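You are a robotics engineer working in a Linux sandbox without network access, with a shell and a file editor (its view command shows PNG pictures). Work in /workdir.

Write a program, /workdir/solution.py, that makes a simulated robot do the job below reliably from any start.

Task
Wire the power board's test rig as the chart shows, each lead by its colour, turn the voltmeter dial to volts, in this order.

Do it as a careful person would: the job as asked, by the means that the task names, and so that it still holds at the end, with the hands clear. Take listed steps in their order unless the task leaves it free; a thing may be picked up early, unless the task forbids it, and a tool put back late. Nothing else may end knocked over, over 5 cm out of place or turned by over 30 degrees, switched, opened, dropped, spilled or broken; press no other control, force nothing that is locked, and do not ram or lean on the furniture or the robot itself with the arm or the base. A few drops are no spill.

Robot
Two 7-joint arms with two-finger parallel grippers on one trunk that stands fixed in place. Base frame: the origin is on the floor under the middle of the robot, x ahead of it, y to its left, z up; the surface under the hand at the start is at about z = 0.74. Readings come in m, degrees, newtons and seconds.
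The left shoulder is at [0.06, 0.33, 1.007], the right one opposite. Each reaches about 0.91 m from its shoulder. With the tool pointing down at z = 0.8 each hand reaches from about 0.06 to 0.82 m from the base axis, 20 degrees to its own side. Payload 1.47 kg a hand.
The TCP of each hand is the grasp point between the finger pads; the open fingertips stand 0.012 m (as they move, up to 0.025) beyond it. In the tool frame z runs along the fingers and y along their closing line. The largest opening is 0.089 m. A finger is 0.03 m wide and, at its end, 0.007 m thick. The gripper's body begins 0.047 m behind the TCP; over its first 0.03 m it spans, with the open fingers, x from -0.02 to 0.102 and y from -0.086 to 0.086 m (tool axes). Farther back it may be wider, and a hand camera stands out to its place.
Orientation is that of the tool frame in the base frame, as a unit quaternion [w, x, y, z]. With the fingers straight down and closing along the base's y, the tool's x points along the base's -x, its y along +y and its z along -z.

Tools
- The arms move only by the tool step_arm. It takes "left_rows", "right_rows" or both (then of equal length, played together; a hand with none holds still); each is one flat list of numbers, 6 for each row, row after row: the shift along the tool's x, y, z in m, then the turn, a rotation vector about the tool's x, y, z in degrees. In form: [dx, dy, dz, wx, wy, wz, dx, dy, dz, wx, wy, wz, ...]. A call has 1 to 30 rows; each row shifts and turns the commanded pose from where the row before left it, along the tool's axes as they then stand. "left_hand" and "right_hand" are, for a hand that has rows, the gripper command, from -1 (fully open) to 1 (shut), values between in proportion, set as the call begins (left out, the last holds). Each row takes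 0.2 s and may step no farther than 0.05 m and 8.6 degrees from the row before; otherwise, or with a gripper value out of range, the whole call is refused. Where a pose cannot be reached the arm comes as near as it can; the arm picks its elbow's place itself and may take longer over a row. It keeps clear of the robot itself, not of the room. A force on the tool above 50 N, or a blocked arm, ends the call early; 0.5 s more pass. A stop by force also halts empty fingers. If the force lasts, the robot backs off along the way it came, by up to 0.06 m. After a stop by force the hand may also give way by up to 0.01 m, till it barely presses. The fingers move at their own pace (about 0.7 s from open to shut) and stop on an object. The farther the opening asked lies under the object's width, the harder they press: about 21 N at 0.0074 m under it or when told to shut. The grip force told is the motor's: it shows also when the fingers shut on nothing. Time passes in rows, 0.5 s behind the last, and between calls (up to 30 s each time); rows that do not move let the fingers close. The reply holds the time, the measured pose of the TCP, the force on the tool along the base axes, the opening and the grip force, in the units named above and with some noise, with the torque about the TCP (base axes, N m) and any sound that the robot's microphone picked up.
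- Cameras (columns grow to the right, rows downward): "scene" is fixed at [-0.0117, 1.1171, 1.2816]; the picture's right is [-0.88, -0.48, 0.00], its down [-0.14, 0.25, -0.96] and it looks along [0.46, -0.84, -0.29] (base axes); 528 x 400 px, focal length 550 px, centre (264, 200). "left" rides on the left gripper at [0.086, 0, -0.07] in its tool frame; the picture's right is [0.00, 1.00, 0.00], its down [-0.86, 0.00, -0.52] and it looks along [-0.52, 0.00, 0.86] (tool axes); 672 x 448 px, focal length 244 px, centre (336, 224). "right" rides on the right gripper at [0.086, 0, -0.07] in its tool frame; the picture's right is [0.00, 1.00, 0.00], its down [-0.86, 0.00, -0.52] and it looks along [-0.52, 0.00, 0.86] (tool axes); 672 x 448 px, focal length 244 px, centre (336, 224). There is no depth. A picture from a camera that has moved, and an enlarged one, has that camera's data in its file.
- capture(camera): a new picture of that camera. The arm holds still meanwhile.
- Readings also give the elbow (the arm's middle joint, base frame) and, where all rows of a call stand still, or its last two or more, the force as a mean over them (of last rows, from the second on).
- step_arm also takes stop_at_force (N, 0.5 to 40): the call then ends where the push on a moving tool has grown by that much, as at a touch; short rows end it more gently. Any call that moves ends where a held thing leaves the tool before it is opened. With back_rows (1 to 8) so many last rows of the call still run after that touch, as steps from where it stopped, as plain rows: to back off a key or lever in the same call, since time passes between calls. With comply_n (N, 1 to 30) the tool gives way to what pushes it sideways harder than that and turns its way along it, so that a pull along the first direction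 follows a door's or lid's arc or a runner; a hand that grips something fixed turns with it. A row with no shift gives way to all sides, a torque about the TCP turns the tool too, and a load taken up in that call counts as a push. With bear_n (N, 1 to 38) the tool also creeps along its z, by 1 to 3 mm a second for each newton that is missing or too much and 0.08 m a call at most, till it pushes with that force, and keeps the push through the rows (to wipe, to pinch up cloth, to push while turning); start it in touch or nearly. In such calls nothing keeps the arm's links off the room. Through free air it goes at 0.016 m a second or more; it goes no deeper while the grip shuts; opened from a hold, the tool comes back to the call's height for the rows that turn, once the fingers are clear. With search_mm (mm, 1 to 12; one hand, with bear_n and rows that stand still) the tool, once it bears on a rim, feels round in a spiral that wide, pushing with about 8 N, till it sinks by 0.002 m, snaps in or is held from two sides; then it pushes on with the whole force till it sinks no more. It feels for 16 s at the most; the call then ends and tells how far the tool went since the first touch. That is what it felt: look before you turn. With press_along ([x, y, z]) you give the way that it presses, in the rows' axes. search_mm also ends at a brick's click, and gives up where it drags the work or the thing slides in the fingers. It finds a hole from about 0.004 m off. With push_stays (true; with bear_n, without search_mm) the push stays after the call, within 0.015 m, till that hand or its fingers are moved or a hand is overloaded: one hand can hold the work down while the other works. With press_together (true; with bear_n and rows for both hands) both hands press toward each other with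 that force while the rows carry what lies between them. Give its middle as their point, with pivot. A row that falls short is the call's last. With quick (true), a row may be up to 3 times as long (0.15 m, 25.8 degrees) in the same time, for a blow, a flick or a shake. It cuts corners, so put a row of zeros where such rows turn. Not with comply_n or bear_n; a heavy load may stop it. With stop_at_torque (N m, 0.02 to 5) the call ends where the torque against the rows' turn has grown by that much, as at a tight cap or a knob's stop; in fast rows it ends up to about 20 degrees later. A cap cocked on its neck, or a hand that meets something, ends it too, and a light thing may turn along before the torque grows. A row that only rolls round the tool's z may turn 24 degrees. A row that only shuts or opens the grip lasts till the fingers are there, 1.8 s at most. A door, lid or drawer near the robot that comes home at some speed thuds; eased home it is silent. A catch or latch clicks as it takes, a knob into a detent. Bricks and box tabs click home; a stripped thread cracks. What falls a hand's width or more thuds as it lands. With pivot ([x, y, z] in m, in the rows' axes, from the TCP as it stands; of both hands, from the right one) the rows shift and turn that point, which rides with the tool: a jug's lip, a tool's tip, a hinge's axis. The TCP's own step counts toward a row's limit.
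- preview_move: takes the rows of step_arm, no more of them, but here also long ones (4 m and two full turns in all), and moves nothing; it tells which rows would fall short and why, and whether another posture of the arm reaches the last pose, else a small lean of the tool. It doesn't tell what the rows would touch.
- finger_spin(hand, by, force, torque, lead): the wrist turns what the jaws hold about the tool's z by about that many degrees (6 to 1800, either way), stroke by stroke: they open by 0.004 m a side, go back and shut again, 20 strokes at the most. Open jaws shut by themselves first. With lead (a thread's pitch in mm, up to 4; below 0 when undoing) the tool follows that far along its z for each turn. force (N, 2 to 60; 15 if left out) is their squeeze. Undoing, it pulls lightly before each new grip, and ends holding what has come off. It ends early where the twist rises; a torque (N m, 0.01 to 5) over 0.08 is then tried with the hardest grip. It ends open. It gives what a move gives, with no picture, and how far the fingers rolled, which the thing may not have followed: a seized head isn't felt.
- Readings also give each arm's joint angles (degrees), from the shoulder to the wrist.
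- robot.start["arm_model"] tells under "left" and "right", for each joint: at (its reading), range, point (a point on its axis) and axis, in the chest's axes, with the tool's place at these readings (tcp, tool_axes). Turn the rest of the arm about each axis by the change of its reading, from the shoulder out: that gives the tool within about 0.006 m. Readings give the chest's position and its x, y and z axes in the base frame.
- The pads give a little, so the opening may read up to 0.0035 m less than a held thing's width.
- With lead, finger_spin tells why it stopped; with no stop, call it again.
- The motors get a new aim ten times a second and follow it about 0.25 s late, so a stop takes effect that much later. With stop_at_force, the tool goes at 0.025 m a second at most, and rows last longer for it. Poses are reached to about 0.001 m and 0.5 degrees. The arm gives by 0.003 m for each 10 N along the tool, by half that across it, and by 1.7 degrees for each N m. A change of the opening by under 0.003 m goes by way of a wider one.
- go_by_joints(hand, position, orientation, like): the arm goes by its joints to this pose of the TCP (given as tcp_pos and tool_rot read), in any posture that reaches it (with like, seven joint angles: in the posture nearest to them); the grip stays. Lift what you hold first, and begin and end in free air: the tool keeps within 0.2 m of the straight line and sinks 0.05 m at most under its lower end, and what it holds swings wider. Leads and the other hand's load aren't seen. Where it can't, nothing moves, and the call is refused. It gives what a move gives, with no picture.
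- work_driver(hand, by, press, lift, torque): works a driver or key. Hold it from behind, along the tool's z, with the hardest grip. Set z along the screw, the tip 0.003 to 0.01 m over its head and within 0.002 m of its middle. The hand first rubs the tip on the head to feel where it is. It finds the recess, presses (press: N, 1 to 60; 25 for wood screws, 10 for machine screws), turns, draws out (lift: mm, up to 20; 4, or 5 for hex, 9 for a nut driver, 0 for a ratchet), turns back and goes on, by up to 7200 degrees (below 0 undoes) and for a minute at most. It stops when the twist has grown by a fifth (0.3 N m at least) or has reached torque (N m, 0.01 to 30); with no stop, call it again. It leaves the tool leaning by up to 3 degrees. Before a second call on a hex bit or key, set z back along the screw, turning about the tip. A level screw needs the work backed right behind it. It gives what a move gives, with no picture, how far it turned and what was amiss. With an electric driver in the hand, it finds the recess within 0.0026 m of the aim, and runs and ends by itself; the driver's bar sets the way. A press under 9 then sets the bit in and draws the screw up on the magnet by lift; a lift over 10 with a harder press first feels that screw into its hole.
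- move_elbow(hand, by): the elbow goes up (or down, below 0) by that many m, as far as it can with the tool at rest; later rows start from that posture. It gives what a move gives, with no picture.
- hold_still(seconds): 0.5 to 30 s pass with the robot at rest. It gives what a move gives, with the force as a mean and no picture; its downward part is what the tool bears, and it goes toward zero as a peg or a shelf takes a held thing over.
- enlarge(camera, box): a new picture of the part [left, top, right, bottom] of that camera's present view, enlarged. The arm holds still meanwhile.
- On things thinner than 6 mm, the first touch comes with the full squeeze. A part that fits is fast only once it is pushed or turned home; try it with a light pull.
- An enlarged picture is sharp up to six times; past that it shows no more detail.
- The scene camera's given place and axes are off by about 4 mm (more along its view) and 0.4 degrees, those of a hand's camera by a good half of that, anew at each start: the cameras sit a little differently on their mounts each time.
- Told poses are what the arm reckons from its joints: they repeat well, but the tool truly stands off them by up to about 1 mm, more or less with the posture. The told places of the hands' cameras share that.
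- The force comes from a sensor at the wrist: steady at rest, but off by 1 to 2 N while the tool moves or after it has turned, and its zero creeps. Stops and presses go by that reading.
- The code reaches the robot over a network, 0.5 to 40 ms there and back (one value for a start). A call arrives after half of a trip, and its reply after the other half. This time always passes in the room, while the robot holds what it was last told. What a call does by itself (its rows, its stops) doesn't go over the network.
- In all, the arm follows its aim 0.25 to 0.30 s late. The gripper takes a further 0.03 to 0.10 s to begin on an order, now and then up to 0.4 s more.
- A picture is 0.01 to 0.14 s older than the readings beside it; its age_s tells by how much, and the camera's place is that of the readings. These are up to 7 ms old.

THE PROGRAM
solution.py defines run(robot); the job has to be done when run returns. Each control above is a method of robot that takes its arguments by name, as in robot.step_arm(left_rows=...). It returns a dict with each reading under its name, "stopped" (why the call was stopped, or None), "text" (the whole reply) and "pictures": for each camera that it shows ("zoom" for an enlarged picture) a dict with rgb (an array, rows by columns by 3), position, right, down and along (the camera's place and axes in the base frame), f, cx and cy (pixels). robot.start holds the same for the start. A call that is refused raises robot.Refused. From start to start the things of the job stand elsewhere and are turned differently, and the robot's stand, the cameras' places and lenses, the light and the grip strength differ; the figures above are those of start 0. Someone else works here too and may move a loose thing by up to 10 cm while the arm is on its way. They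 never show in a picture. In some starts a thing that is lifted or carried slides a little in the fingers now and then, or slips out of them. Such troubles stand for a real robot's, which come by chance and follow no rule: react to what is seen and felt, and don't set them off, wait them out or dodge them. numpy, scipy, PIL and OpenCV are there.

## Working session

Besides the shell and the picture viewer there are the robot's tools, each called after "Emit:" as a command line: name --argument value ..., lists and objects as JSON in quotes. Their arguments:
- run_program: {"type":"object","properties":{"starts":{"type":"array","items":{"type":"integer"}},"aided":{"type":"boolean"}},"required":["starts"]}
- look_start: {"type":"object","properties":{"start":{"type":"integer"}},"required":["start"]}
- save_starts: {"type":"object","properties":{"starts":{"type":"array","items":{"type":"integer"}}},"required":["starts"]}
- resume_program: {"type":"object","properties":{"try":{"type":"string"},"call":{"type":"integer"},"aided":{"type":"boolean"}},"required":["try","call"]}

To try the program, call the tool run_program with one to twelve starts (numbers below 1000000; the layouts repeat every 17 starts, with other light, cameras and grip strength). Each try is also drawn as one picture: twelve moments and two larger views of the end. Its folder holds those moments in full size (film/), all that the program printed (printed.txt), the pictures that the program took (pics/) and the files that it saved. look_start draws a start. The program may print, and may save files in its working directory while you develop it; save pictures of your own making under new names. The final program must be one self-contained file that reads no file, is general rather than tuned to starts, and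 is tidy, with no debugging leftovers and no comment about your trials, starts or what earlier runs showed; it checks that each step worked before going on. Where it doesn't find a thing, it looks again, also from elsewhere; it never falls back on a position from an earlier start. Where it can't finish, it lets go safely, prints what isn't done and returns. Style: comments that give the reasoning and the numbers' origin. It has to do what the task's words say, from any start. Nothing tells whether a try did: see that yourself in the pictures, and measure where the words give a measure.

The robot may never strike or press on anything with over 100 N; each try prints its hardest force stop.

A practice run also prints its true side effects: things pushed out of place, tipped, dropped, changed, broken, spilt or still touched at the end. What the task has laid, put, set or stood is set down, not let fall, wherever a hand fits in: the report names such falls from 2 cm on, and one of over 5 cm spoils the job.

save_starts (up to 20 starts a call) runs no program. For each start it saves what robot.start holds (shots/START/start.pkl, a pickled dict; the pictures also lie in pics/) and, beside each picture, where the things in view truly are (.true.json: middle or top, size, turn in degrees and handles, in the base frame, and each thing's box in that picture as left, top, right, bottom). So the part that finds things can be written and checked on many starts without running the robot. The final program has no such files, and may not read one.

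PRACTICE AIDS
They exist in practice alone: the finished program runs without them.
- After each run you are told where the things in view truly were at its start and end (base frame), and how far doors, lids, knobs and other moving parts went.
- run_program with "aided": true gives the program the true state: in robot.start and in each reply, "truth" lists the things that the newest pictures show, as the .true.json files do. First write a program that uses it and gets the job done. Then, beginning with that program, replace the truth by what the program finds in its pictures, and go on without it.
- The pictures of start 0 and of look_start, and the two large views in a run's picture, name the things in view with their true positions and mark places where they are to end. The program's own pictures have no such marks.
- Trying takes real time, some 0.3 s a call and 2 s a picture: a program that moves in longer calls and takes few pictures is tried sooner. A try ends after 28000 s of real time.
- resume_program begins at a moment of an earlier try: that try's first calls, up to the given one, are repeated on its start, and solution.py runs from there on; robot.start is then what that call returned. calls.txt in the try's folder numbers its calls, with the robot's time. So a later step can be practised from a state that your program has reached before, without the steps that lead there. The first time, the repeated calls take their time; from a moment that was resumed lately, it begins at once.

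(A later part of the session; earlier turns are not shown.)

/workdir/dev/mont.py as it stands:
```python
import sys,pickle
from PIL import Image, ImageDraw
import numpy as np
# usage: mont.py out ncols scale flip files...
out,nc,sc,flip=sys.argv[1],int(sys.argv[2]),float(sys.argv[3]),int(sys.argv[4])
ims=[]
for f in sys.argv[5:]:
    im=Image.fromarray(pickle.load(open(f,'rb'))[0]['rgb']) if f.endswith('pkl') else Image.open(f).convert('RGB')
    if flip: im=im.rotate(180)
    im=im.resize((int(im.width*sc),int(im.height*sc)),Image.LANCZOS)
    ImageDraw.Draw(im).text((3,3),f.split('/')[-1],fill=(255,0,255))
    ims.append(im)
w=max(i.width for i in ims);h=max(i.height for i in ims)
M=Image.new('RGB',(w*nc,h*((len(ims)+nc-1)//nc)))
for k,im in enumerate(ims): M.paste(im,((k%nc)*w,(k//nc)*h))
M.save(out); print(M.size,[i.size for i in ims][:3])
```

```bash
cd /workdir; R=runs/003_start0; grep ^move $R/printed.txt | cut -c1-170 | head -34; python dev/mont.py pics/v.png 3 0.9 1 $R/r0.pkl $R/r1.pkl $R/r2.pkl $R/r3.pkl $R/r4.pkl $R/r5.pkl $R/r6.pkl $R/over.pkl
```

```text
move right [ 0.35 -0.45  1.1 ] -> [0.3501, -0.4502, 1.1003] F [0.0, 0.8, 0.2] open 0.0887 0.1 stop None t 2.0 [] 1.68
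move left [0.5  0.05 0.8 ] -> [0.5003, 0.0501, 0.801] F [-0.1, -0.2, 0.5] open 0.0887 0.0 stop None t 4.5 [] 1.95
move left [0.5   0.05  0.775] -> [0.4997, 0.0499, 0.7742] F [0.1, -0.1, 0.1] open 0.0 12.6 stop None t 5.8 [] 0.98
move left [0.5   0.05  0.755] -> [0.5002, 0.0498, 0.7643] F [0.3, -0.1, 0.1] open 0.0 12.7 stop stopped in row 12 (left hand): the force on the tool changed by as much as
move left [0.5002 0.0498 0.7643] -> [0.5001, 0.0499, 0.7643] F [0.0, 0.0, 0.0] open 0.0 12.6 stop None t 9.5 [] 0.67
move left [0.5   0.05  0.775] -> [0.4996, 0.0506, 0.7745] F [0.1, -0.3, 0.3] open 0.0119 0.1 stop None t 10.2 [] 0.66
move left [0.5   0.05  0.755] -> [0.4995, 0.0502, 0.7652] F [0.2, 0.1, 0.3] open 0.0119 0.1 stop stopped in row 13 (left hand): the force on the tool changed by as much a
move left [0.4995 0.0502 0.7652] -> [0.4994, 0.0502, 0.7652] F [0.6, -0.2, 0.1] open 0.0119 0.0 stop None t 14.1 [] 0.79
move left [0.5   0.05  0.775] -> [0.5002, 0.0501, 0.7744] F [0.2, 0.0, 0.1] open 0.0221 0.1 stop None t 15.4 [] 0.95
move left [0.5   0.05  0.755] -> [0.5002, 0.0494, 0.765] F [0.0, 0.3, 0.7] open 0.0221 0.1 stop stopped in row 13 (left hand): the force on the tool changed by as much as
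move left [0.5002 0.0494 0.765 ] -> [0.5002, 0.0494, 0.765] F [-0.2, 0.2, 0.1] open 0.0221 0.1 stop None t 19.3 [] 0.8
move left [0.5   0.05  0.775] -> [0.5002, 0.0509, 0.7755] F [-0.1, -0.3, -0.1] open 0.034 0.0 stop None t 20.0 [] 0.64
move left [0.5   0.05  0.755] -> [0.5002, 0.0502, 0.7647] F [0.3, 0.3, 0.4] open 0.034 0.2 stop stopped in row 13 (left hand): the force on the tool changed by as much as
move left [0.5002 0.0502 0.7647] -> [0.5002, 0.0502, 0.7647] F [0.0, 0.4, 0.6] open 0.034 0.1 stop None t 23.9 [] 0.57
move left [0.5  0.05 0.82] -> [0.4996, 0.0505, 0.8193] F [-0.3, 0.1, -0.3] open 0.034 0.1 stop None t 24.8 [] 0.89
move left [0.5351 0.2014 0.82  ] -> [0.5344, 0.1998, 0.8201] F [0.2, 0.3, 0.2] open 0.032 0.2 stop None t 26.9 [] 1.28
move left [0.5351 0.2014 0.7665] -> [0.5364, 0.2028, 0.7667] F [0.0, 0.0, 0.3] open 0.032 0.0 stop None t 28.6 [] 1.14
move left [0.5351 0.2014 0.7665] -> [0.5347, 0.2017, 0.7666] F [-0.3, 0.1, 0.1] open 0.032 0.1 stop None t 29.4 [] 0.55
move left [0.5351 0.2014 0.7665] -> [0.5355, 0.201, 0.7666] F [0.1, -0.1, 0.3] open 0.0119 20.5 stop None t 30.1 [] 1.2
move left [0.5351 0.2014 0.8025] -> [0.5343, 0.202, 0.8023] F [-0.2, 0.5, -0.2] open 0.0119 20.8 stop None t 30.9 [] 1.59
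move left [0.545  0.3767 0.8025] -> [0.5447, 0.3754, 0.8028] F [0.1, -0.4, -0.1] open 0.0119 21.0 stop None t 32.4 [] 3.94
move left [0.555  0.3767 0.8025] -> [0.5545, 0.3779, 0.8025] F [0.1, 0.2, 0.2] open 0.0119 20.9 stop None t 33.2 [] 1.9
move left [0.557  0.3767 0.8025] -> [0.5575, 0.3769, 0.8024] F [-0.4, -0.2, -0.1] open 0.0119 20.9 stop None t 34.0 [] 1.83
move left [0.559  0.3767 0.8025] -> [0.5589, 0.3763, 0.8027] F [-0.1, 0.0, -0.2] open 0.0119 20.5 stop None t 34.7 [] 1.65
move left [0.561  0.3767 0.8025] -> [0.5612, 0.3764, 0.8028] F [0.2, -0.1, -0.1] open 0.0119 20.2 stop None t 35.4 [] 1.72
move left [0.563  0.3767 0.8025] -> [0.5631, 0.3763, 0.8026] F [-1.0, -1.7, 0.0] open 0.0119 20.5 stop None t 36.2 [] 1.55
move left [0.565  0.3767 0.8025] -> [0.5636, 0.3761, 0.8025] F [-3.1, -2.4, 0.9] open 0.0119 20.4 stop None t 36.9 [] 1.24
move left [0.567  0.3767 0.8025] -> [0.567, 0.3763, 0.8026] F [-3.7, -3.2, 1.8] open 0.0119 20.8 stop None t 37.7 [] 1.35
move left [0.569  0.3767 0.8025] -> [0.5684, 0.3764, 0.802] F [-1.9, -4.1, -0.6] open 0.0119 21.4 stop None t 38.4 [] 1.5
move left [0.571  0.3767 0.8025] -> [0.5693, 0.3766, 0.802] F [-4.6, -5.7, 0.3] open 0.0119 21.0 stop None t 39.2 [] 1.88
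move left [0.573  0.3767 0.8025] -> [0.5717, 0.3768, 0.8019] F [0.1, -3.0, 0.0] open 0.0119 20.7 stop stopped in row 1 (left hand): the force on the tool passed its limit
move left [0.5717 0.3768 0.8019] -> [0.5716, 0.3769, 0.8019] F [0.0, -0.3, -0.1] open 0.0255 0.2 stop None t 41.7 [] 1.76
move left [0.5716 0.3769 0.8619] -> [0.5713, 0.3758, 0.861] F [-0.1, 0.2, -0.2] open 0.0255 0.1 stop None t 42.6 [] 0.76
move left [0.45 0.2  0.95] -> [0.4505, 0.1989, 0.9499] F [0.1, -0.5, 0.0] open 0.0884 0.1 stop None t 44.4 [] 1.35
(1812, 1209) [(604, 403), (604, 403), (604, 403)]
```

View /workdir/pics/v.png

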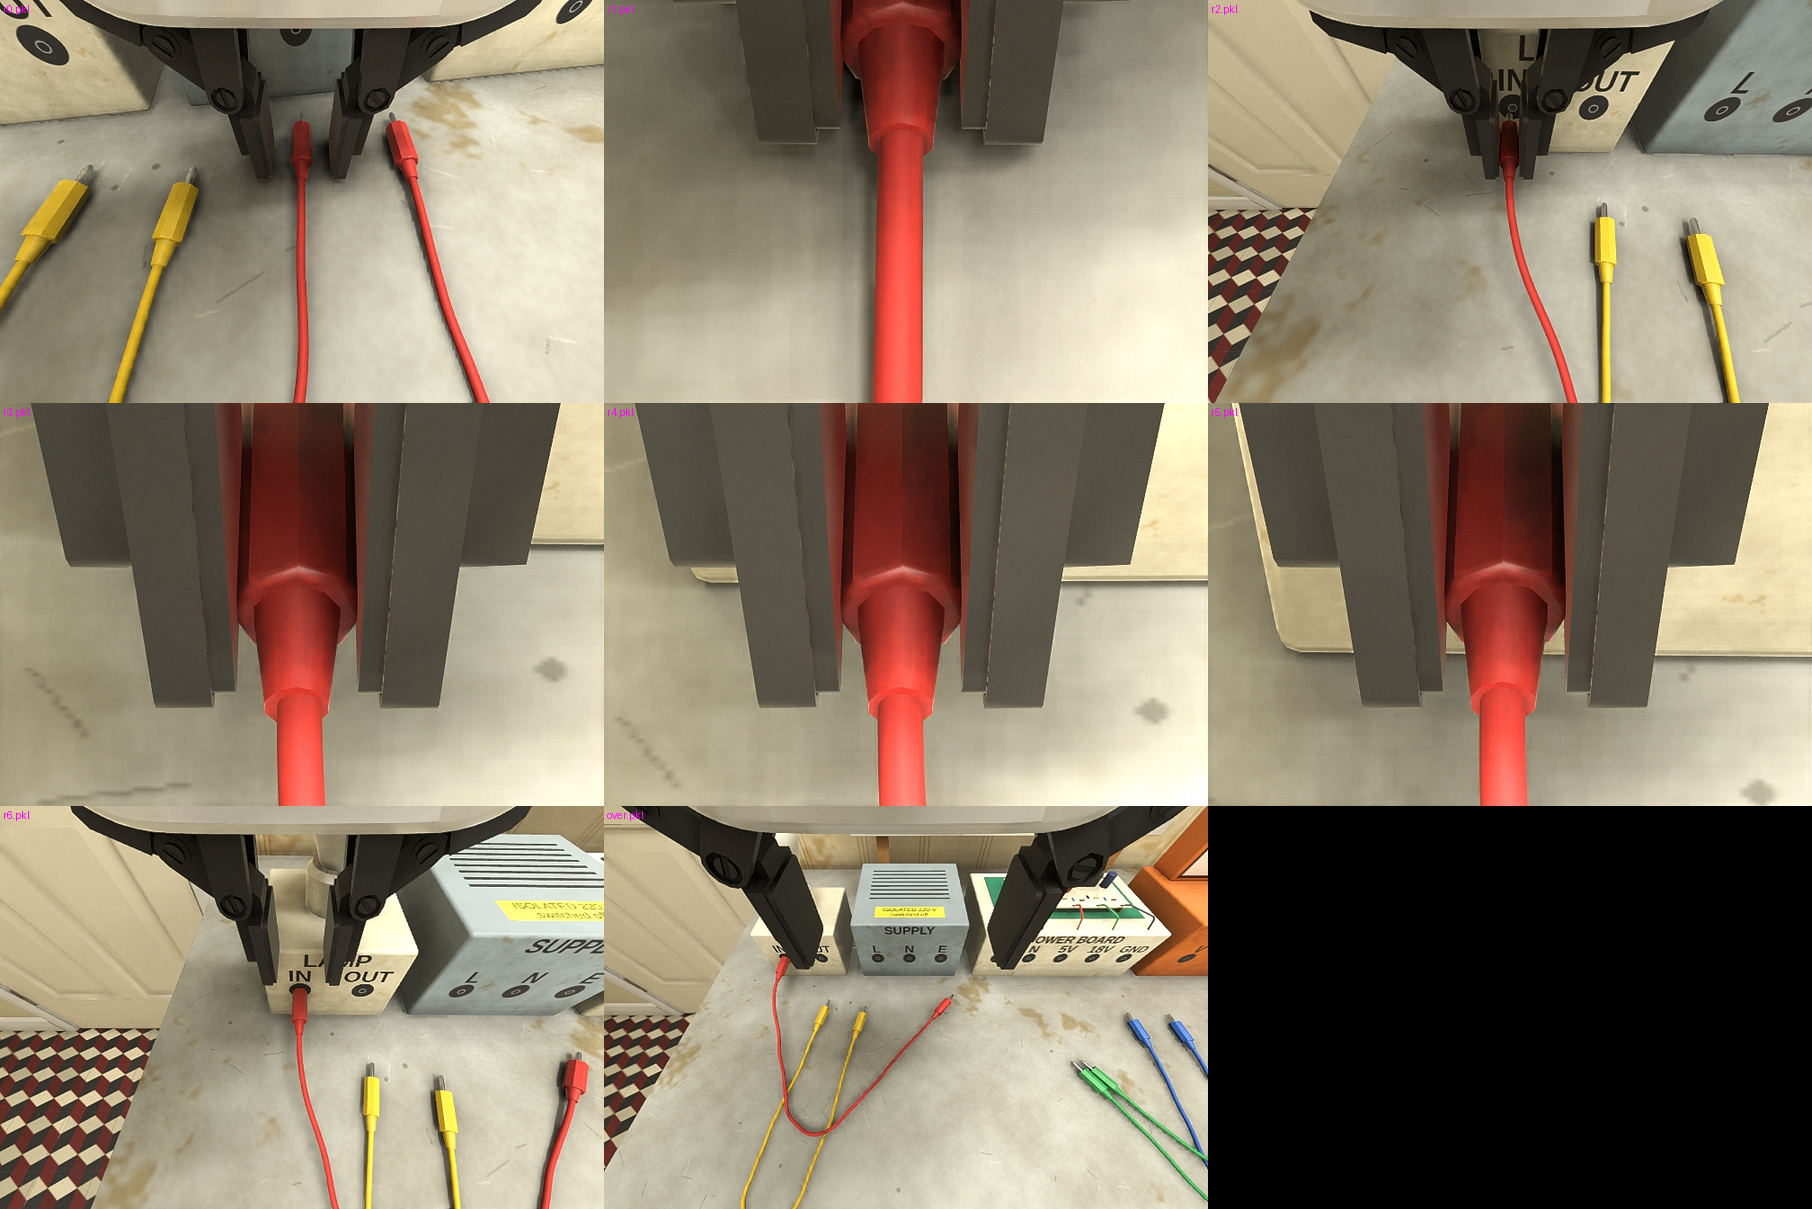

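View /workdir/runs/003_start0/film.png

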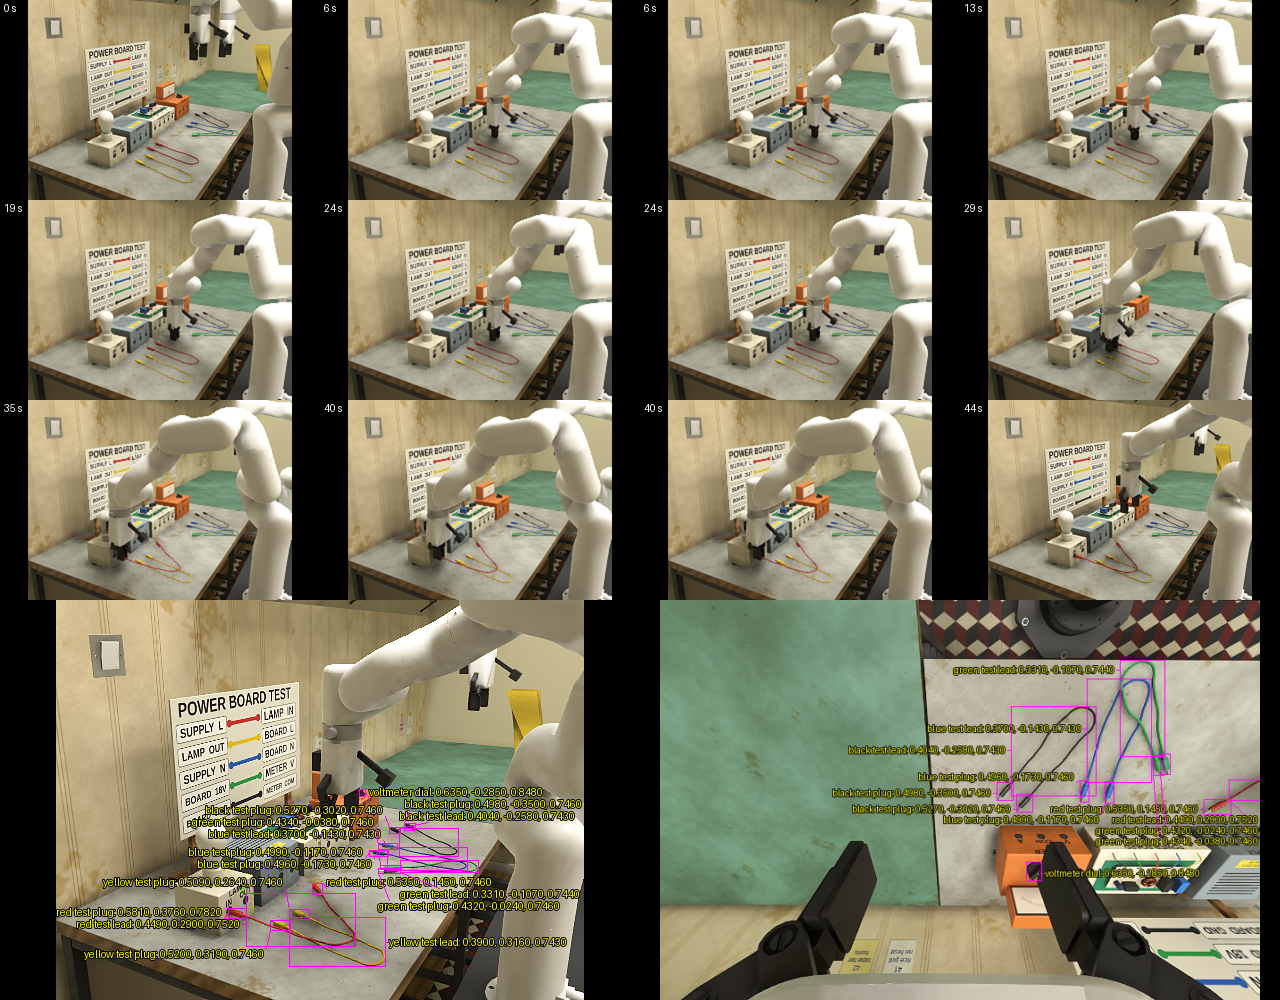

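```bash
cd /workdir; cat > dev/base.py <<'E'
import numpy as np, cv2, pickle, time
from scipy.spatial.transform import Rotation as Rot
def q2R(q): return Rot.from_quat([q[1],q[2],q[3],q[0]]).as_matrix()
def R2q(R):
    q=Rot.from_matrix(R).as_quat(); return [q[3],q[0],q[1],q[2]]
DOWN=np.diag([-1.,1,-1])
def G(w): return 1-2*w/0.0887
def toolR(yaw=0,lean=0):
    return Rot.from_euler('z',yaw,degrees=True).as_matrix()@Rot.from_euler('y',-lean,degrees=True).as_matrix()@DOWN
class Bot:
    def __init__(s,robot):
        s.r=robot; s.last=robot.start; s.cmd={h:s.pose(h) for h in ('left','right')}
    def pose(s,h): return np.array(s.last[h+'_tcp_pos']),q2R(s.last[h+'_tool_rot'])
    def rows(s,p0,R0,p1,R1,step=0.04,astep=8):
        rv=Rot.from_matrix(R0.T@R1).as_rotvec()
        n=int(max(1,np.ceil(np.linalg.norm(p1-p0)/step),np.ceil(np.degrees(np.linalg.norm(rv))/astep)))
        out=[];R=R0
        for i in range(n):
            out.append(list(R.T@(p1-p0)/n)+list(np.degrees(rv)/n)); R=R@Rot.from_rotvec(rv/n).as_matrix()
        return out
    def rep(s,h,tag=''):
        p,R=s.pose(h); pc,Rc=s.cmd[h]
        extra=[l for l in s.last['text'].split('\n') if not l.startswith(('time','left_','right_','chest','left j','right j','stops so'))]
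        print(tag,h[0],'cmd',np.round(pc,4),'err',np.round((p-pc)*1000,1),np.round(np.degrees(Rot.from_matrix(R@Rc.T).as_rotvec()),1),'F',s.last[h+'_contact_force'],'op',s.last[h+'_opening'],s.last[h+'_gripper_force'],'t',s.last['time'],extra or '')
    def move(s,h,p=None,R=None,grip=None,step=0.04,still=0,**kw):
        p0,R0=s.cmd[h]
        if R is None: R=R0
        p=p0 if p is None else np.array(p,float)
        rows=s.rows(p0,R0,p,R,step)+[[0]*6]*still
        while rows:
            a={h+'_rows':[float(x) for r in rows[:30] for x in r]}; rows=rows[30:]
            if grip is not None: a[h+'_hand']=grip
            s.last=s.r.step_arm(**a,**kw)
            if s.last['stopped']: break
        s.cmd[h]=(p,R); s.rep(h,'mv')
        if s.last['stopped'] or 'bear_n' in kw: s.cmd[h]=s.pose(h)
        return s.last
    def hold(s,h,t):
        s.last=s.r.hold_still(seconds=t); s.rep(h,'hold')
    def snap(s,cam,name,box=None):
        r=s.r.capture(camera=cam) if box is None else s.r.enlarge(camera=cam,box=box)
        pic=r['pictures']['zoom' if box is not None else cam]
        d={k:v for k,v in r.items() if k!='pictures'}
        pickle.dump((dict(pic),d),open(name+'.pkl','wb'))
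        s.truth=r.get('truth')
        return pic
E
cat dev/base.py > solution.py; cat >> solution.py <<'E'
def run(robot):
    b=Bot(robot); h='left'
    b.move('right',[0.35,-0.45,1.1])
    def pick(c,yaw):
        a=np.array([np.cos(np.radians(yaw)),np.sin(np.radians(yaw)),0])
        g=np.array(c)-0.009*a
        b.move(h,[g[0],g[1],0.82],toolR(yaw),grip=G(0.032))
        b.hold(h,0.5);b.hold(h,1)
        b.move(h,[g[0],g[1],0.7665],toolR(yaw))
        b.hold(h,0.5)
        b.move(h,grip=1)
        b.move(h,[g[0],g[1],0.8025],toolR(yaw))
        b.hold(h,0.5)
    pick([0.535,0.145,0.746],-9)
    sy=0.2405
    b.move(h,[0.552,sy,0.8025],toolR(0))
    b.hold(h,0.5)
    b.snap(h,'z0',[280,255,392,330])
    for dy,dz in [(0,0),(1,0),(2,0),(3,0),(-1,0),(-2,0),(-3,0),(0,1),(0,2),(0,3),(0,-1),(0,-2),(0,-3)]:
        print('offset',dy,dz)
        b.move(h,[0.554,sy+dy/1000,0.8025+dz/1000],toolR(0))
        b.move(h,[0.565,sy+dy/1000,0.8025+dz/1000],toolR(0),step=0.002,stop_at_force=8)
        if (dy,dz) in [(3,0),(0,3),(0,-3)]: b.snap(h,f'z_{dy}_{dz}',[280,255,392,330])
        b.move(h,b.cmd[h][0]*[0,1,1]+[0.554,0,0])
    b.move(h,[0.555,sy+0.0025,0.8025+0.0025],toolR(0))
    b.move(h,bear_n=14,search_mm=5,press_along=[-1,0,0],still=2)
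    b.hold(h,0.5)
    b.snap(h,'z1',[280,255,392,330])
    b.move(h,b.cmd[h][0]-[0.004,0,0],step=0.001,stop_at_force=5)
    b.move(h,grip=G(0.024))
    b.move(h,b.cmd[h][0]+[0,0,0.06])
    b.snap(h,'over'); print([t for t in b.truth if 'red test p' in t['name']])
E
```

```text
(no output)
```

Emit:
run_program --starts '[0]' --aided true

```text
start 0: the program ran to its end; ended at 66 s after 62 calls; force stops 0; side effects: none; picture: runs/004_start0/film.png
truly, at the start (base frame, m): red test lead middle [0.413, 0.193, 0.743]; red test plug middle [0.544, 0.2, 0.746], turned 81.0 degrees; red test plug middle [0.535, 0.145, 0.746], turned 81.0 degrees; yellow test lead middle [0.39, 0.316, 0.743]; yellow test plug middle [0.52, 0.319, 0.746], turned 79.0 degrees; yellow test plug middle [0.509, 0.264, 0.746], turned 79.0 degrees; blue test lead middle [0.37, -0.143, 0.743]; blue test plug middle [0.499, -0.117, 0.746], turned 93.0 degrees; blue test plug middle [0.496, -0.173, 0.746], turned 90.0 degrees; green test lead middle [0.331, -0.107, 0.744]; green test plug middle [0.432, -0.024, 0.746], turned 124.0 degrees; green test plug middle [0.434, -0.038, 0.746], turned 128.0 degrees; black test lead middle [0.404, -0.258, 0.743]; black test plug middle [0.527, -0.302, 0.746], turned 58.0 degrees; black test plug middle [0.498, -0.35, 0.746], turned 58.0 degrees; voltmeter dial middle [0.635, -0.285, 0.848], turned to 0.0 degrees (shut 0.0, open 120.0)
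truly, at the end (base frame, m): red test lead middle [0.449, 0.244, 0.752]; red test plug middle [0.55, 0.202, 0.746], turned 56.0 degrees; red test plug middle [0.583, 0.241, 0.782], turned 90.0 degrees; yellow test lead middle [0.39, 0.316, 0.743]; yellow test plug middle [0.52, 0.319, 0.746], turned 79.0 degrees; yellow test plug middle [0.509, 0.264, 0.746], turned 79.0 degrees; blue test lead middle [0.37, -0.143, 0.743]; blue test plug middle [0.499, -0.117, 0.746], turned 93.0 degrees; blue test plug middle [0.496, -0.173, 0.746], turned 90.0 degrees; green test lead middle [0.331, -0.107, 0.744]; green test plug middle [0.432, -0.024, 0.746], turned 124.0 degrees; green test plug middle [0.434, -0.038, 0.746], turned 128.0 degrees; black test lead middle [0.404, -0.258, 0.743]; black test plug middle [0.527, -0.302, 0.746], turned 58.0 degrees; black test plug middle [0.498, -0.35, 0.746], turned 58.0 degrees; voltmeter dial middle [0.635, -0.285, 0.848], turned to 0.0 degrees (shut 0.0, open 120.0)
truly, parts that move: voltmeter dial turns from 0 (shut) to 120 (open) degrees: 0 at the start, 0 to 0 on the way, 0 at the end
8 
offset 0 -1
mv l cmd [0.554  0.2405 0.8015] err [0.2 0.1 1.1] [-0.3 -0.3 -0.5] F [0.1, -0.2, -0.2] op 0.0119 21.0 t 47.5 
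mv l cmd [0.565  0.2405 0.8015] err [-1.1  0.6  0.7] [-0.3 -0.1 -0.3] F [-3.0, 0.7, 1.3] op 0.0119 20.6 t 49.3 
mv l cmd [0.554  0.2405 0.8015] err [0.6 0.5 0.8] [-0.3 -0.3 -0.5] F [0.1, 0.2, -0.1] op 0.0119 20.4 t 50.0 
offset 0 -2
mv l cmd [0.554  0.2405 0.8005] err [0.7 0.7 1.6] [-0.3 -0.2 -0.5] F [0.3, -0.1, -0.2] op 0.0119 20.7 t 50.8 
mv l cmd [0.565  0.2405 0.8005] err [-1.   0.9  1.7] [-0.3 -0.1 -0.3] F [-3.1, 0.5, 1.9] op 0.0119 20.9 t 52.5 
mv l cmd [0.554  0.2405 0.8005] err [-0.2 -0.3  1.7] [-0.3 -0.3 -0.5] F [-0.2, -0.3, -0.4] op 0.0119 21.2 t 53.2 
offset 0 -3
mv l cmd [0.554  0.2405 0.7995] err [0.4 0.1 1.1] [-0.3 -0.2 -0.3] F [-0.1, -0.2, -0.1] op 0.0119 21.1 t 54.0 
mv l cmd [0.565  0.2405 0.7995] err [-4.1  0.2  1.4] [-0.3  0.  -0.3] F [-1.5, 0.1, 0.6] op 0.0119 20.9 t 55.9 ["stopped in row 6 (left hand): the force on the tool changed by as much as was asked; the commanded pose now lies on the row's line, as far along as the tool got"]
mv l cmd [0.554  0.2407 0.8009] err [ 0.7  0.1 -0.1] [0. 0. 0.] F [0.0, 0.0, -0.1] op 0.0119 20.7 t 56.6 
mv l cmd [0.555 0.243 0.805] err [0.  0.4 0.1] [-0.1 -0.5  0.1] F [0.1, 0.1, -0.4] op 0.0119 20.3 t 57.4 
mv l cmd [0.555 0.243 0.805] err [20.3 -1.8 -1.1] [-0.2  3.6 -0.2] F [-1.1, -0.1, -0.2] op 0.0119 21.3 t 61.5 ['the left tool went since the first touch: [0.0139, -0.0009, 0.0007]', 'heard: snap', 'stopped in row 3 (left hand): it sank and bears again, or is held from two sides; the commanded pose is now the measured one']
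hold l cmd [0.5753 0.2412 0.8039] err [0. 0. 0.] [0. 0. 0.] F [-0.2, -0.3, -0.3] op 0.0119 21.2 t 62.5 
mv l cmd [0.5713 0.2412 0.8039] err [3.9 0.  0. ] [0. 0. 0.] F [0.0, 0.0, -0.3] op 0.0119 21.0 t 63.9 ["stopped in row 4 (left hand): the force on the tool changed by as much as was asked; the commanded pose now lies on the row's line, as far along as the tool got"]
mv l cmd [0.5752 0.2412 0.8039] err [0.1 0.  0. ] [0. 0. 0.] F [0.0, -0.2, 0.0] op 0.0248 0.0 t 64.8 
mv l cmd [0.5752 0.2412 0.8639] err [-0.9  0.2 -0.5] [0. 0. 0.] F [0.1, 0.1, -0.3] op 0.0248 0.0 t 65.8 
[{'name': 'red test plug', 'centre': [0.55, 0.202, 0.746], 'size': [0.012, 0.012, 0.052], 'yaw': 56.0, 'tilt': 90, 'foot_top_z': [0.739, 0.753]}, {'name': 'red test plug', 'centre': [0.583, 0.241, 0.782], 'size': [0.012, 0.012, 0.052], 'yaw': 90.0, 'tilt': 89, 'foot_top_z': [0.776, 0.789]}]
```

```bash
cd /workdir; R=runs/004_start0; cat $R/printed.txt | sed 's/the force on the tool//; s/the commanded pose is now the measured one/CMD=MEAS/' | cut -c1-330 | head -70; python dev/mont.py pics/v.png 3 0.8 1 $R/z0.pkl $R/z_3_0.pkl $R/z_0_3.pkl $R/z_0_-3.pkl $R/z1.pkl $R/over.pkl
```

```text
mv r cmd [ 0.35 -0.45  1.1 ] err [ 0.1 -0.2  0.3] [ 0.2 -0.   0.1] F [0.0, 0.8, 0.2] op 0.0887 0.1 t 2.0 
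mv l cmd [0.5261 0.1464 0.82  ] err [-0.1 -0.2  1.1] [ 0.1 -0.   0.3] F [0.3, 0.2, 0.6] op 0.032 0.0 t 4.3 
hold l cmd [0.5261 0.1464 0.82  ] err [-0.  -0.1  0.2] [-0.  -0.1  0.3] F [-0.1, -0.1, 0.3] op 0.032 0.1 t 5.3 
hold l cmd [0.5261 0.1464 0.82  ] err [-0.  -0.1  0.2] [-0.  -0.1  0.3] F [-0.1, 0.1, 0.2] op 0.032 0.1 t 6.8 
mv l cmd [0.5261 0.1464 0.7665] err [-0.1 -0.4  1.3] [ 0.1 -0.1  0.2] F [0.1, -0.4, 0.1] op 0.032 0.1 t 7.8 
hold l cmd [0.5261 0.1464 0.7665] err [-0.  -0.5  0. ] [-0.  -0.1  0.3] F [-0.1, 0.1, 0.0] op 0.032 0.1 t 8.8 
mv l cmd [0.5261 0.1464 0.7665] err [-0.  -0.5  0. ] [-0.  -0.1 -0.2] F [-0.1, 0.1, 0.2] op 0.0119 20.9 t 9.9 
mv l cmd [0.5261 0.1464 0.8025] err [-0.7 -0.1  0. ] [ 0.1 -0.1 -0.2] F [-0.3, 0.3, -0.1] op 0.0119 20.5 t 10.7 
hold l cmd [0.5261 0.1464 0.8025] err [-0.2 -0.2  0.3] [-0.  -0.1 -0.2] F [-0.2, 0.2, -0.1] op 0.0119 20.6 t 11.7 
mv l cmd [0.552  0.2405 0.8025] err [-0.4 -1.1  0.2] [0.1 0.  0. ] F [0.0, -0.4, -0.2] op 0.0119 20.7 t 12.8 
hold l cmd [0.552  0.2405 0.8025] err [ 0.  -0.4  0.4] [0.1 0.  0.1] F [0.0, 0.0, -0.1] op 0.0119 20.8 t 13.8 
offset 0 0
mv l cmd [0.554  0.2405 0.8025] err [ 0.2 -0.3  0.4] [0.1 0.  0.1] F [-0.1, 0.1, 0.1] op 0.0119 20.9 t 14.6 
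mv l cmd [0.565  0.2405 0.8025] err [-1.2  0.3  0. ] [0.2 0.1 0.2] F [-2.4, 1.1, 0.0] op 0.0119 20.3 t 16.4 
mv l cmd [0.554  0.2405 0.8025] err [-0.6 -0.3  1.3] [ 0.1 -0.1  0. ] F [-0.3, -0.3, -0.3] op 0.0119 20.6 t 17.1 
offset 1 0
mv l cmd [0.554  0.2415 0.8025] err [0.2 0.2 0.5] [0.1 0.  0.1] F [-0.5, -0.4, 0.0] op 0.0119 21.0 t 17.8 
mv l cmd [0.565  0.2415 0.8025] err [-1.2 -0.4  0.1] [0.1 0.2 0. ] F [-2.3, -0.4, -1.3] op 0.0119 21.4 t 19.6 
mv l cmd [0.554  0.2415 0.8025] err [0.  0.1 0.7] [ 0.1 -0.1  0.1] F [0.0, -0.2, -0.2] op 0.0119 21.1 t 20.3 
offset 2 0
mv l cmd [0.554  0.2425 0.8025] err [-0.4 -0.1  0.6] [0.1 0.  0.1] F [0.0, 0.0, 0.0] op 0.0119 21.0 t 21.1 
mv l cmd [0.565  0.2425 0.8025] err [-1.  -1.4  0.1] [ 0.   0.1 -0.1] F [-2.3, -1.4, 1.0] op 0.0119 21.4 t 22.8 
mv l cmd [0.554  0.2425 0.8025] err [-0.6  0.1  0.4] [ 0.1 -0.1  0.1] F [0.2, 0.2, -0.1] op 0.0119 20.9 t 23.5 
offset 3 0
mv l cmd [0.554  0.2435 0.8025] err [-0.2  0.3  0.6] [0.1 0.  0.1] F [0.1, 0.3, -0.2] op 0.0119 20.7 t 24.3 
mv l cmd [0.565  0.2435 0.8025] err [-2.3 -2.1  0.2] [ 0.   0.2 -0.2] F [-1.9, -2.5, -0.8] op 0.0119 20.9 t 26.0 
mv l cmd [0.554  0.2435 0.8025] err [-0.5 -0.3  0.3] [ 0.1 -0.1  0. ] F [0.2, 0.2, 0.0] op 0.0119 20.9 t 26.8 
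offset -1 0
mv l cmd [0.554  0.2395 0.8025] err [-1.  -0.2  0.4] [0.1 0.  0.1] F [-0.1, -0.1, -0.2] op 0.0119 21.1 t 27.5 
mv l cmd [0.565  0.2395 0.8025] err [-1.3  1.2  0. ] [0.2 0.2 0.3] F [-2.8, 2.5, 0.0] op 0.0119 21.0 t 29.3 
mv l cmd [0.554  0.2395 0.8025] err [-0.7 -0.4  0.8] [ 0.1 -0.1  0.1] F [-0.1, -0.5, -0.1] op 0.0119 21.1 t 30.0 
offset -2 0
mv l cmd [0.554  0.2385 0.8025] err [-0.7  0.6  0.5] [0.1 0.  0.1] F [0.0, -0.2, -0.2] op 0.0119 20.7 t 30.8 
mv l cmd [0.565  0.2385 0.8025] err [-4.1 -0.1  0. ] [0.2 0.5 0.1] F [-7.0, 0.8, 2.0] op 0.0119 20.7 t 32.5 
mv l cmd [0.554  0.2385 0.8025] err [-1.  -0.7  0.7] [ 0.1 -0.1  0. ] F [0.1, 0.0, 0.0] op 0.0119 20.8 t 33.2 
offset -3 0
mv l cmd [0.554  0.2375 0.8025] err [-0.6 -0.2  0.3] [0.1 0.  0.1] F [-0.3, 0.2, 0.1] op 0.0119 20.9 t 34.0 
mv l cmd [0.565  0.2375 0.8025] err [-4.7  0.1 -0.7] [0.1 0.1 0.1] F [-0.5, 0.1, -0.5] op 0.0119 21.5 t 36.1 ["stopped in row 6 (left hand):  changed by as much as was asked; the commanded pose now lies on the row's line, as far along as the tool got"]
mv l cmd [0.554  0.2376 0.8018] err [ 0.5 -0.7  1.3] [ 0.  -0.1 -0.1] F [0.1, 0.1, -0.4] op 0.0119 20.7 t 36.9 
offset 0 1
mv l cmd [0.554  0.2405 0.8035] err [ 0.5 -0.5  1. ] [0.1 0.  0.1] F [0.3, -0.1, 0.0] op 0.0119 21.1 t 37.6 
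mv l cmd [0.565  0.2405 0.8035] err [-1.7  0.3 -0.5] [0.2 0.5 0.2] F [-2.4, 1.1, -3.5] op 0.0119 20.3 t 39.4 
mv l cmd [0.554  0.2405 0.8035] err [ 0.7 -0.6  1.6] [ 0.1 -0.1  0. ] F [0.0, 0.2, 0.1] op 0.0119 20.9 t 40.1 
offset 0 2
mv l cmd [0.554  0.2405 0.8045] err [ 0.9 -0.4  1.4] [0.1 0.  0.1] F [0.0, 0.0, -0.3] op 0.0119 21.0 t 40.8 
mv l cmd [0.565  0.2405 0.8045] err [-1.9  0.5 -1.6] [0.2 0.6 0.1] F [-2.6, 0.8, -3.7] op 0.0119 21.4 t 42.6 
mv l cmd [0.554  0.2405 0.8045] err [ 0.3 -1.1  1.6] [ 0.1 -0.1  0.1] F [0.0, 0.0, 0.2] op 0.0119 20.6 t 43.3 
offset 0 3
mv l cmd [0.554  0.2405 0.8055] err [ 0.3 -0.7  1.5] [0.1 0.  0.1] F [-0.2, 0.1, -0.1] op 0.0119 21.0 t 44.0 
mv l cmd [0.565  0.2405 0.8055] err [-4.7 -0.7  0.1] [0.1 0.1 0.1] F [-1.3, 0.2, -0.1] op 0.0119 21.4 t 46.0 ["stopped in row 6 (left hand):  changed by as much as was asked; the commanded pose now lies on the row's line, as far along as the tool got"]
mv l cmd [0.554  0.2398 0.8056] err [0.6 0.3 1.3] [ 0.  -0.1 -0. ] F [0.0, 0.3, -0.2] op 0.0119 20.6 t 46.8 
offset 0 -1
mv l cmd [0.554  0.2405 0.8015] err [0.2 0.1 1.1] [-0.3 -0.3 -0.5] F [0.1, -0.2, -0.2] op 0.0119 21.0 t 47.5 
mv l cmd [0.565  0.2405 0.8015] err [-1.1  0.6  0.7] [-0.3 -0.1 -0.3] F [-3.0, 0.7, 1.3] op 0.0119 20.6 t 49.3 
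mv l cmd [0.554  0.2405 0.8015] err [0.6 0.5 0.8] [-0.3 -0.3 -0.5] F [0.1, 0.2, -0.1] op 0.0119 20.4 t 50.0 
offset 0 -2
mv l cmd [0.554  0.2405 0.8005] err [0.7 0.7 1.6] [-0.3 -0.2 -0.5] F [0.3, -0.1, -0.2] op 0.0119 20.7 t 50.8 
mv l cmd [0.565  0.2405 0.8005] err [-1.   0.9  1.7] [-0.3 -0.1 -0.3] F [-3.1, 0.5, 1.9] op 0.0119 20.9 t 52.5 
mv l cmd [0.554  0.2405 0.8005] err [-0.2 -0.3  1.7] [-0.3 -0.3 -0.5] F [-0.2, -0.3, -0.4] op 0.0119 21.2 t 53.2 
offset 0 -3
mv l cmd [0.554  0.2405 0.7995] err [0.4 0.1 1.1] [-0.3 -0.2 -0.3] F [-0.1, -0.2, -0.1] op 0.0119 21.1 t 54.0 
mv l cmd [0.565  0.2405 0.7995] err [-4.1  0.2  1.4] [-0.3  0.  -0.3] F [-1.5, 0.1, 0.6] op 0.0119 20.9 t 55.9 ["stopped in row 6 (left hand):  changed by as much as was asked; the commanded pose now lies on the row's line, as far along as the tool got"]
mv l cmd [0.554  0.2407 0.8009] err [ 0.7  0.1 -0.1] [0. 0. 0.] F [0.0, 0.0, -0.1] op 0.0119 20.7 t 56.6 
mv l cmd [0.555 0.243 0.805] err [0.  0.4 0.1] [-0.1 -0.5  0.1] F [0.1, 0.1, -0.4] op 0.0119 20.3 t 57.4 
mv l cmd [0.555 0.243 0.805] err [20.3 -1.8 -1.1] [-0.2  3.6 -0.2] F [-1.1, -0.1, -0.2] op 0.0119 21.3 t 61.5 ['the left tool went since the first touch: [0.0139, -0.0009, 0.0007]', 'heard: snap', 'stopped in row 3 (left hand): it sank and bears again, or is held from two sides; CMD=MEAS']
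hold l cmd [0.5753 0.2412 0.8039] err [0. 0. 0.] [0. 0. 0.] F [-0.2, -0.3, -0.3] op 0.0119 21.2 t 62.5 
mv l cmd [0.5713 0.2412 0.8039] err [3.9 0.  0. ] [0. 0. 0.] F [0.0, 0.0, -0.3] op 0.0119 21.0 t 63.9 ["stopped in row 4 (left hand):  changed by as much as was asked; the commanded pose now lies on the row's line, as far along as the tool got"]
mv l cmd [0.5752 0.2412 0.8039] err [0.1 0.  0. ] [0. 0. 0.] F [0.0, -0.2, 0.0] op 0.0248 0.0 t 64.8 
mv l cmd [0.5752 0.2412 0.8639] err [-0.9  0.2 -0.5] [0. 0. 0.] F [0.1, 0.1, -0.3] op 0.0248 0.0 t 65.8 
[{'name': 'red test plug', 'centre': [0.55, 0.202, 0.746], 'size': [0.012, 0.012, 0.052], 'yaw': 56.0, 'tilt': 90, 'foot_top_z': [0.739, 0.753]}, {'name': 'red test plug', 'centre': [0.583, 0.241, 0.782], 'size': [0.012, 0.012, 0.052], 'yaw': 90.0, 'tilt': 89, 'foot_top_z': [0.776, 0.789]}]
(1611, 716) [(537, 358), (537, 358), (537, 358)]
```

View /workdir/pics/v.png

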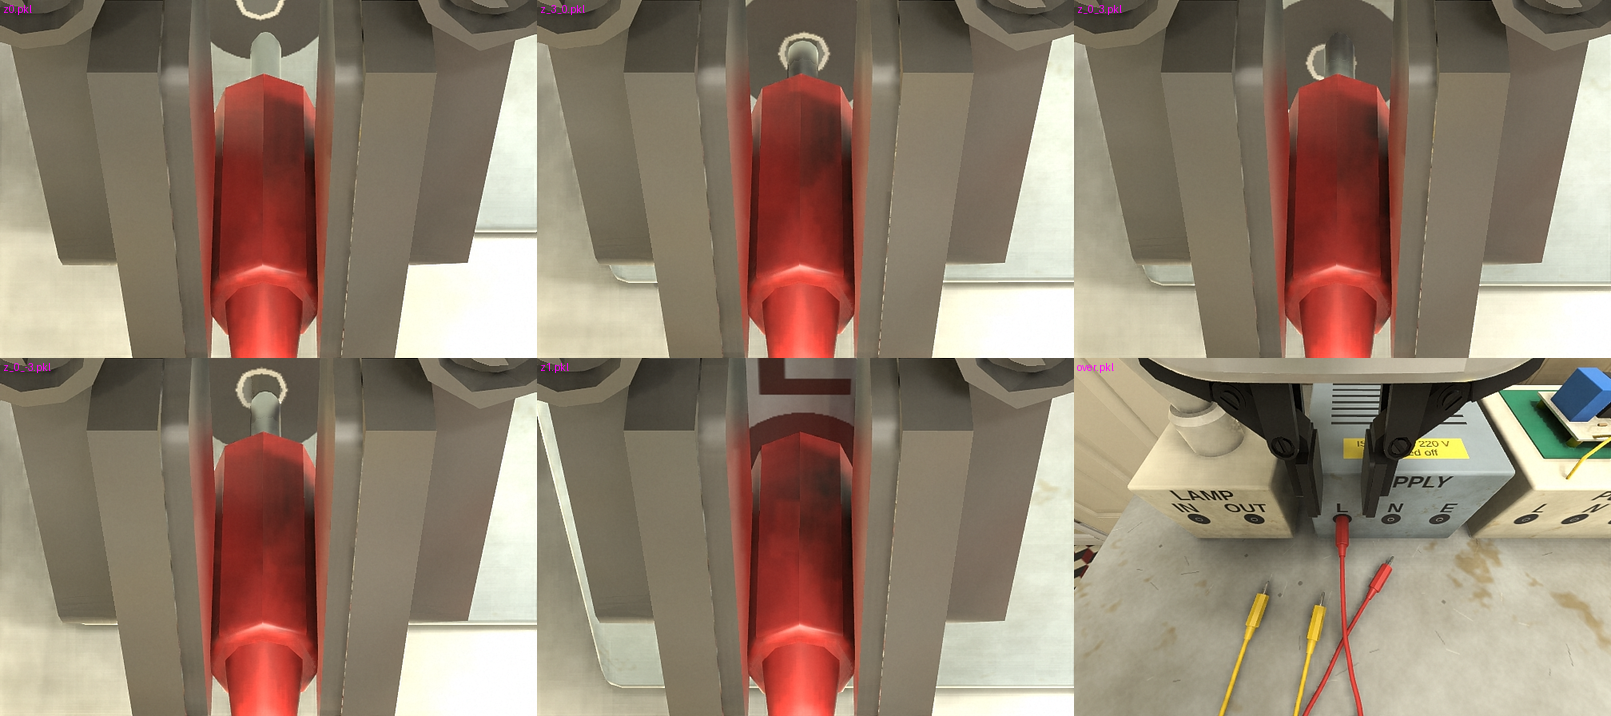

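```bash
cd /workdir; cat dev/base.py > solution.py; cat >> solution.py <<'E'
def run(robot):
    b=Bot(robot); h='left'
    def prev(h,poses):
        p0,R0=b.cmd[h]; rows=[]
        for p,R in poses:
            p=np.array(p,float); rows+=list(R0.T@(p-p0))+list(Rot.from_matrix(R0.T@R).as_rotvec(degrees=True)); p0,R0=p,R
        t=time.time()
        r=robot.preview_move(**{h+'_rows':[float(x) for x in rows]})
        print(h,[np.round(p,3).tolist() for p,R in poses],round(time.time()-t,2),{k:v for k,v in r.items() if k not in('truth',)})
    prev('left',[([0.674,0.477,0.95],toolR(0)),([0.674,0.477,0.80],toolR(0))])
    prev('left',[([0.5,0.35,0.95],toolR(-30)),([0.5,0.35,0.77],toolR(-30)),([0.5,0.35,0.77],toolR(-45)),([0.5,0.35,0.77],toolR(-60))])
    prev('left',[([0.674,0,0.80],toolR(0)),([0.674,-0.03,0.80],toolR(0)),([0.674,-0.06,0.80],toolR(0))])
    # side view of the right gripper from the left camera
    b.move('right',[0.50,-0.10,0.95],toolR(-90),grip=G(0.022))
    b.move('left',[0.45,0.22,0.97],toolR(-15,0))
    b.move('left',[0.45,0.12,1.0],toolR(0,0))
    b.move('left',[0.45,0.12,1.0],Rot.from_euler('x',-60,degrees=True).as_matrix()@toolR(0,0),still=2)
    b.snap('left','side0')
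    b.move('right',[0.45,-0.10,0.95],toolR(0),still=2)
    b.snap('left','side1')
    b.move('left',[0.40,0.30,1.05],toolR(0,0))
    b.move('right',[0.40,-0.45,1.1],toolR(0),grip=-1)
    for i,(y,z,l) in enumerate([(0.4,0.95,45),(0.2,0.95,45),(0.15,1.1,50)]):
        b.move('left',[0.50,y,z],toolR(0,l),still=2); b.snap('left',f'f{i}')
    b.move('left',[0.40,0.30,1.05],toolR(0,0))
    for i,(y,z,l) in enumerate([(-0.25,0.95,45),(-0.05,0.95,45)]):
        b.move('right',[0.50,y,z],toolR(0,l),still=2); b.snap('right',f'g{i}')
E
```

```text
(no output)
```

Emit:
run_program --starts '[10]'

```text
start 10: the program ran to its end; ended at 30 s after 23 calls; force stops 0; side effects: none; picture: runs/005_start10/film.png
truly, at the start (base frame, m): red test lead middle [0.482, 0.274, 0.743]; red test plug middle [0.613, 0.28, 0.746], turned 80.0 degrees; red test plug middle [0.603, 0.225, 0.746], turned 80.0 degrees; yellow test lead middle [0.389, 0.291, 0.742]; yellow test plug middle [0.482, 0.383, 0.746], turned 122.0 degrees; yellow test plug middle [0.511, 0.335, 0.746], turned 121.0 degrees; blue test lead middle [0.512, 0.035, 0.743]; blue test plug middle [0.644, 0.02, 0.746], turned 72.0 degrees; blue test plug middle [0.621, -0.031, 0.746], turned 77.0 degrees; green test lead middle [0.503, 0.068, 0.745]; green test plug middle [0.615, 0.135, 0.746], turned 113.0 degrees; green test plug middle [0.63, 0.088, 0.746], turned 105.0 degrees; black test lead middle [0.489, -0.268, 0.743]; black test plug middle [0.577, -0.171, 0.746], turned 126.0 degrees; black test plug middle [0.61, -0.217, 0.746], turned 126.0 degrees; voltmeter dial middle [0.735, -0.185, 0.848], turned to 0.0 degrees (shut 0.0, open 120.0)
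truly, at the end (base frame, m): red test lead middle [0.482, 0.274, 0.743]; red test plug middle [0.613, 0.28, 0.746], turned 80.0 degrees; red test plug middle [0.603, 0.225, 0.746], turned 80.0 degrees; yellow test lead middle [0.389, 0.291, 0.742]; yellow test plug middle [0.511, 0.335, 0.746], turned 121.0 degrees; blue test lead middle [0.512, 0.035, 0.743]; blue test plug middle [0.644, 0.02, 0.746], turned 72.0 degrees; blue test plug middle [0.621, -0.031, 0.746], turned 77.0 degrees; green test lead middle [0.503, 0.068, 0.745]; green test plug middle [0.615, 0.135, 0.746], turned 113.0 degrees; green test plug middle [0.63, 0.088, 0.746], turned 105.0 degrees; black test lead middle [0.489, -0.268, 0.743]; black test plug middle [0.577, -0.171, 0.746], turned 126.0 degrees; black test plug middle [0.61, -0.217, 0.746], turned 126.0 degrees; voltmeter dial middle [0.735, -0.185, 0.848], turned to 0.0 degrees (shut 0.0, open 120.0)
truly, parts that move: voltmeter dial turns from 0 (shut) to 120 (open) degrees: 0 at the start, 0 to 0 on the way, 0 at the end
: None, 'text': 'every row is in reach', 'every row is in reach': '', 'pictures': {}}
left [[0.5, 0.35, 0.95], [0.5, 0.35, 0.77], [0.5, 0.35, 0.77], [0.5, 0.35, 0.77]] 0.56 {'stopped': None, 'text': 'left hand would fall short: row 4 (row 4: joint 7 at its end (1 is at the shoulder); short by 0.0 m and 17.0 degrees; another posture of the arm reaches the last pose)', 'left hand would fall short': 'row 4 (row 4: joint 7 at its end (1 is at the shoulder); short by 0.0 m and 17.0 degrees; another posture of the arm reaches the last pose)', 'pictures': {}}
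left [[0.674, 0.0, 0.8], [0.674, -0.03, 0.8], [0.674, -0.06, 0.8]] 0.54 {'stopped': None, 'text': 'left hand would fall short: row 3 (row 3: the arm is stretched; short by 0.006 m and 0.0 degrees; no clear posture reaches the last pose from here; it does with the tool turned by [0.0, -15.0, 0.0] degrees about the base axes)', 'left hand would fall short': 'row 3 (row 3: the arm is stretched; short by 0.006 m and 0.0 degrees; no clear posture reaches the last pose from here; it does with the tool turned by [0.0, -15.0, 0.0] degrees about the base axes)', 'pictures': {}}
mv r cmd [ 0.5  -0.1   0.95] err [ 0.7  0.1 -0.2] [ 0.1  0.1 -0.2] F [0.6, 0.2, -0.1] op 0.0216 0.0 t 3.1 
mv l cmd [0.45 0.22 0.97] err [-0.4  0.3 -0.5] [ 0.3  0.2 -0.1] F [0.0, -0.5, -0.5] op 0.0888 0.0 t 4.9 
mv l cmd [0.45 0.12 1.  ] err [ 0.1 -0.1 -0.3] [ 0.2  0.1 -0.2] F [-0.2, -0.1, -0.6] op 0.0888 0.1 t 6.1 
mv l cmd [0.45 0.12 1.  ] err [ 0.1 -0.2 -0.2] [0.2 0.1 0.1] F [-0.4, 0.0, -0.3] op 0.0888 0.0 t 8.7 
mv r cmd [ 0.45 -0.1   0.95] err [0.1 0.6 0.3] [-0.1 -0.1  0.1] F [0.5, 0.1, 0.2] op 0.0216 0.1 t 12.1 
mv l cmd [0.4  0.3  1.05] err [0.6 0.4 0.4] [0.  0.  0.1] F [-0.2, -0.2, -0.1] op 0.0888 0.1 t 14.5 
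mv r cmd [ 0.4  -0.45  1.1 ] err [-0.8 -0.5  0.1] [ 0.3  0.1 -0.3] F [-0.1, 0.2, -0.2] op 0.0888 0.0 t 17.1 
mv l cmd [0.5  0.4  0.95] err [0.4 0.2 0.6] [-0.  -0.   0.1] F [-0.1, -0.2, 0.3] op 0.0888 0.2 t 19.2 
mv l cmd [0.5  0.2  0.95] err [0.8 0.2 0.3] [-0.  -0.   0.1] F [0.2, 0.0, -0.1] op 0.0888 0.1 t 21.3 
mv l cmd [0.5  0.15 1.1 ] err [ 0.5  0.4 -0.3] [-0.1  0.1 -0.2] F [-0.4, -0.4, 0.1] op 0.0888 0.0 t 23.1 
mv l cmd [0.4  0.3  1.05] err [ 0.  -0.1  0.9] [-0.2 -0.1 -0.1] F [-0.1, 0.0, 0.0] op 0.0888 0.0 t 25.1 
mv r cmd [ 0.5  -0.25  0.95] err [ 0.5  0.7 -0.2] [-0.2  0.1 -0.1] F [0.1, 0.3, -0.6] op 0.0888 0.0 t 27.6 
mv r cmd [ 0.5  -0.05  0.95] err [-0.1  0.4  0.1] [-0.2  0.1 -0.1] F [0.4, 0.5, 0.1] op 0.0888 0.1 t 29.6
```

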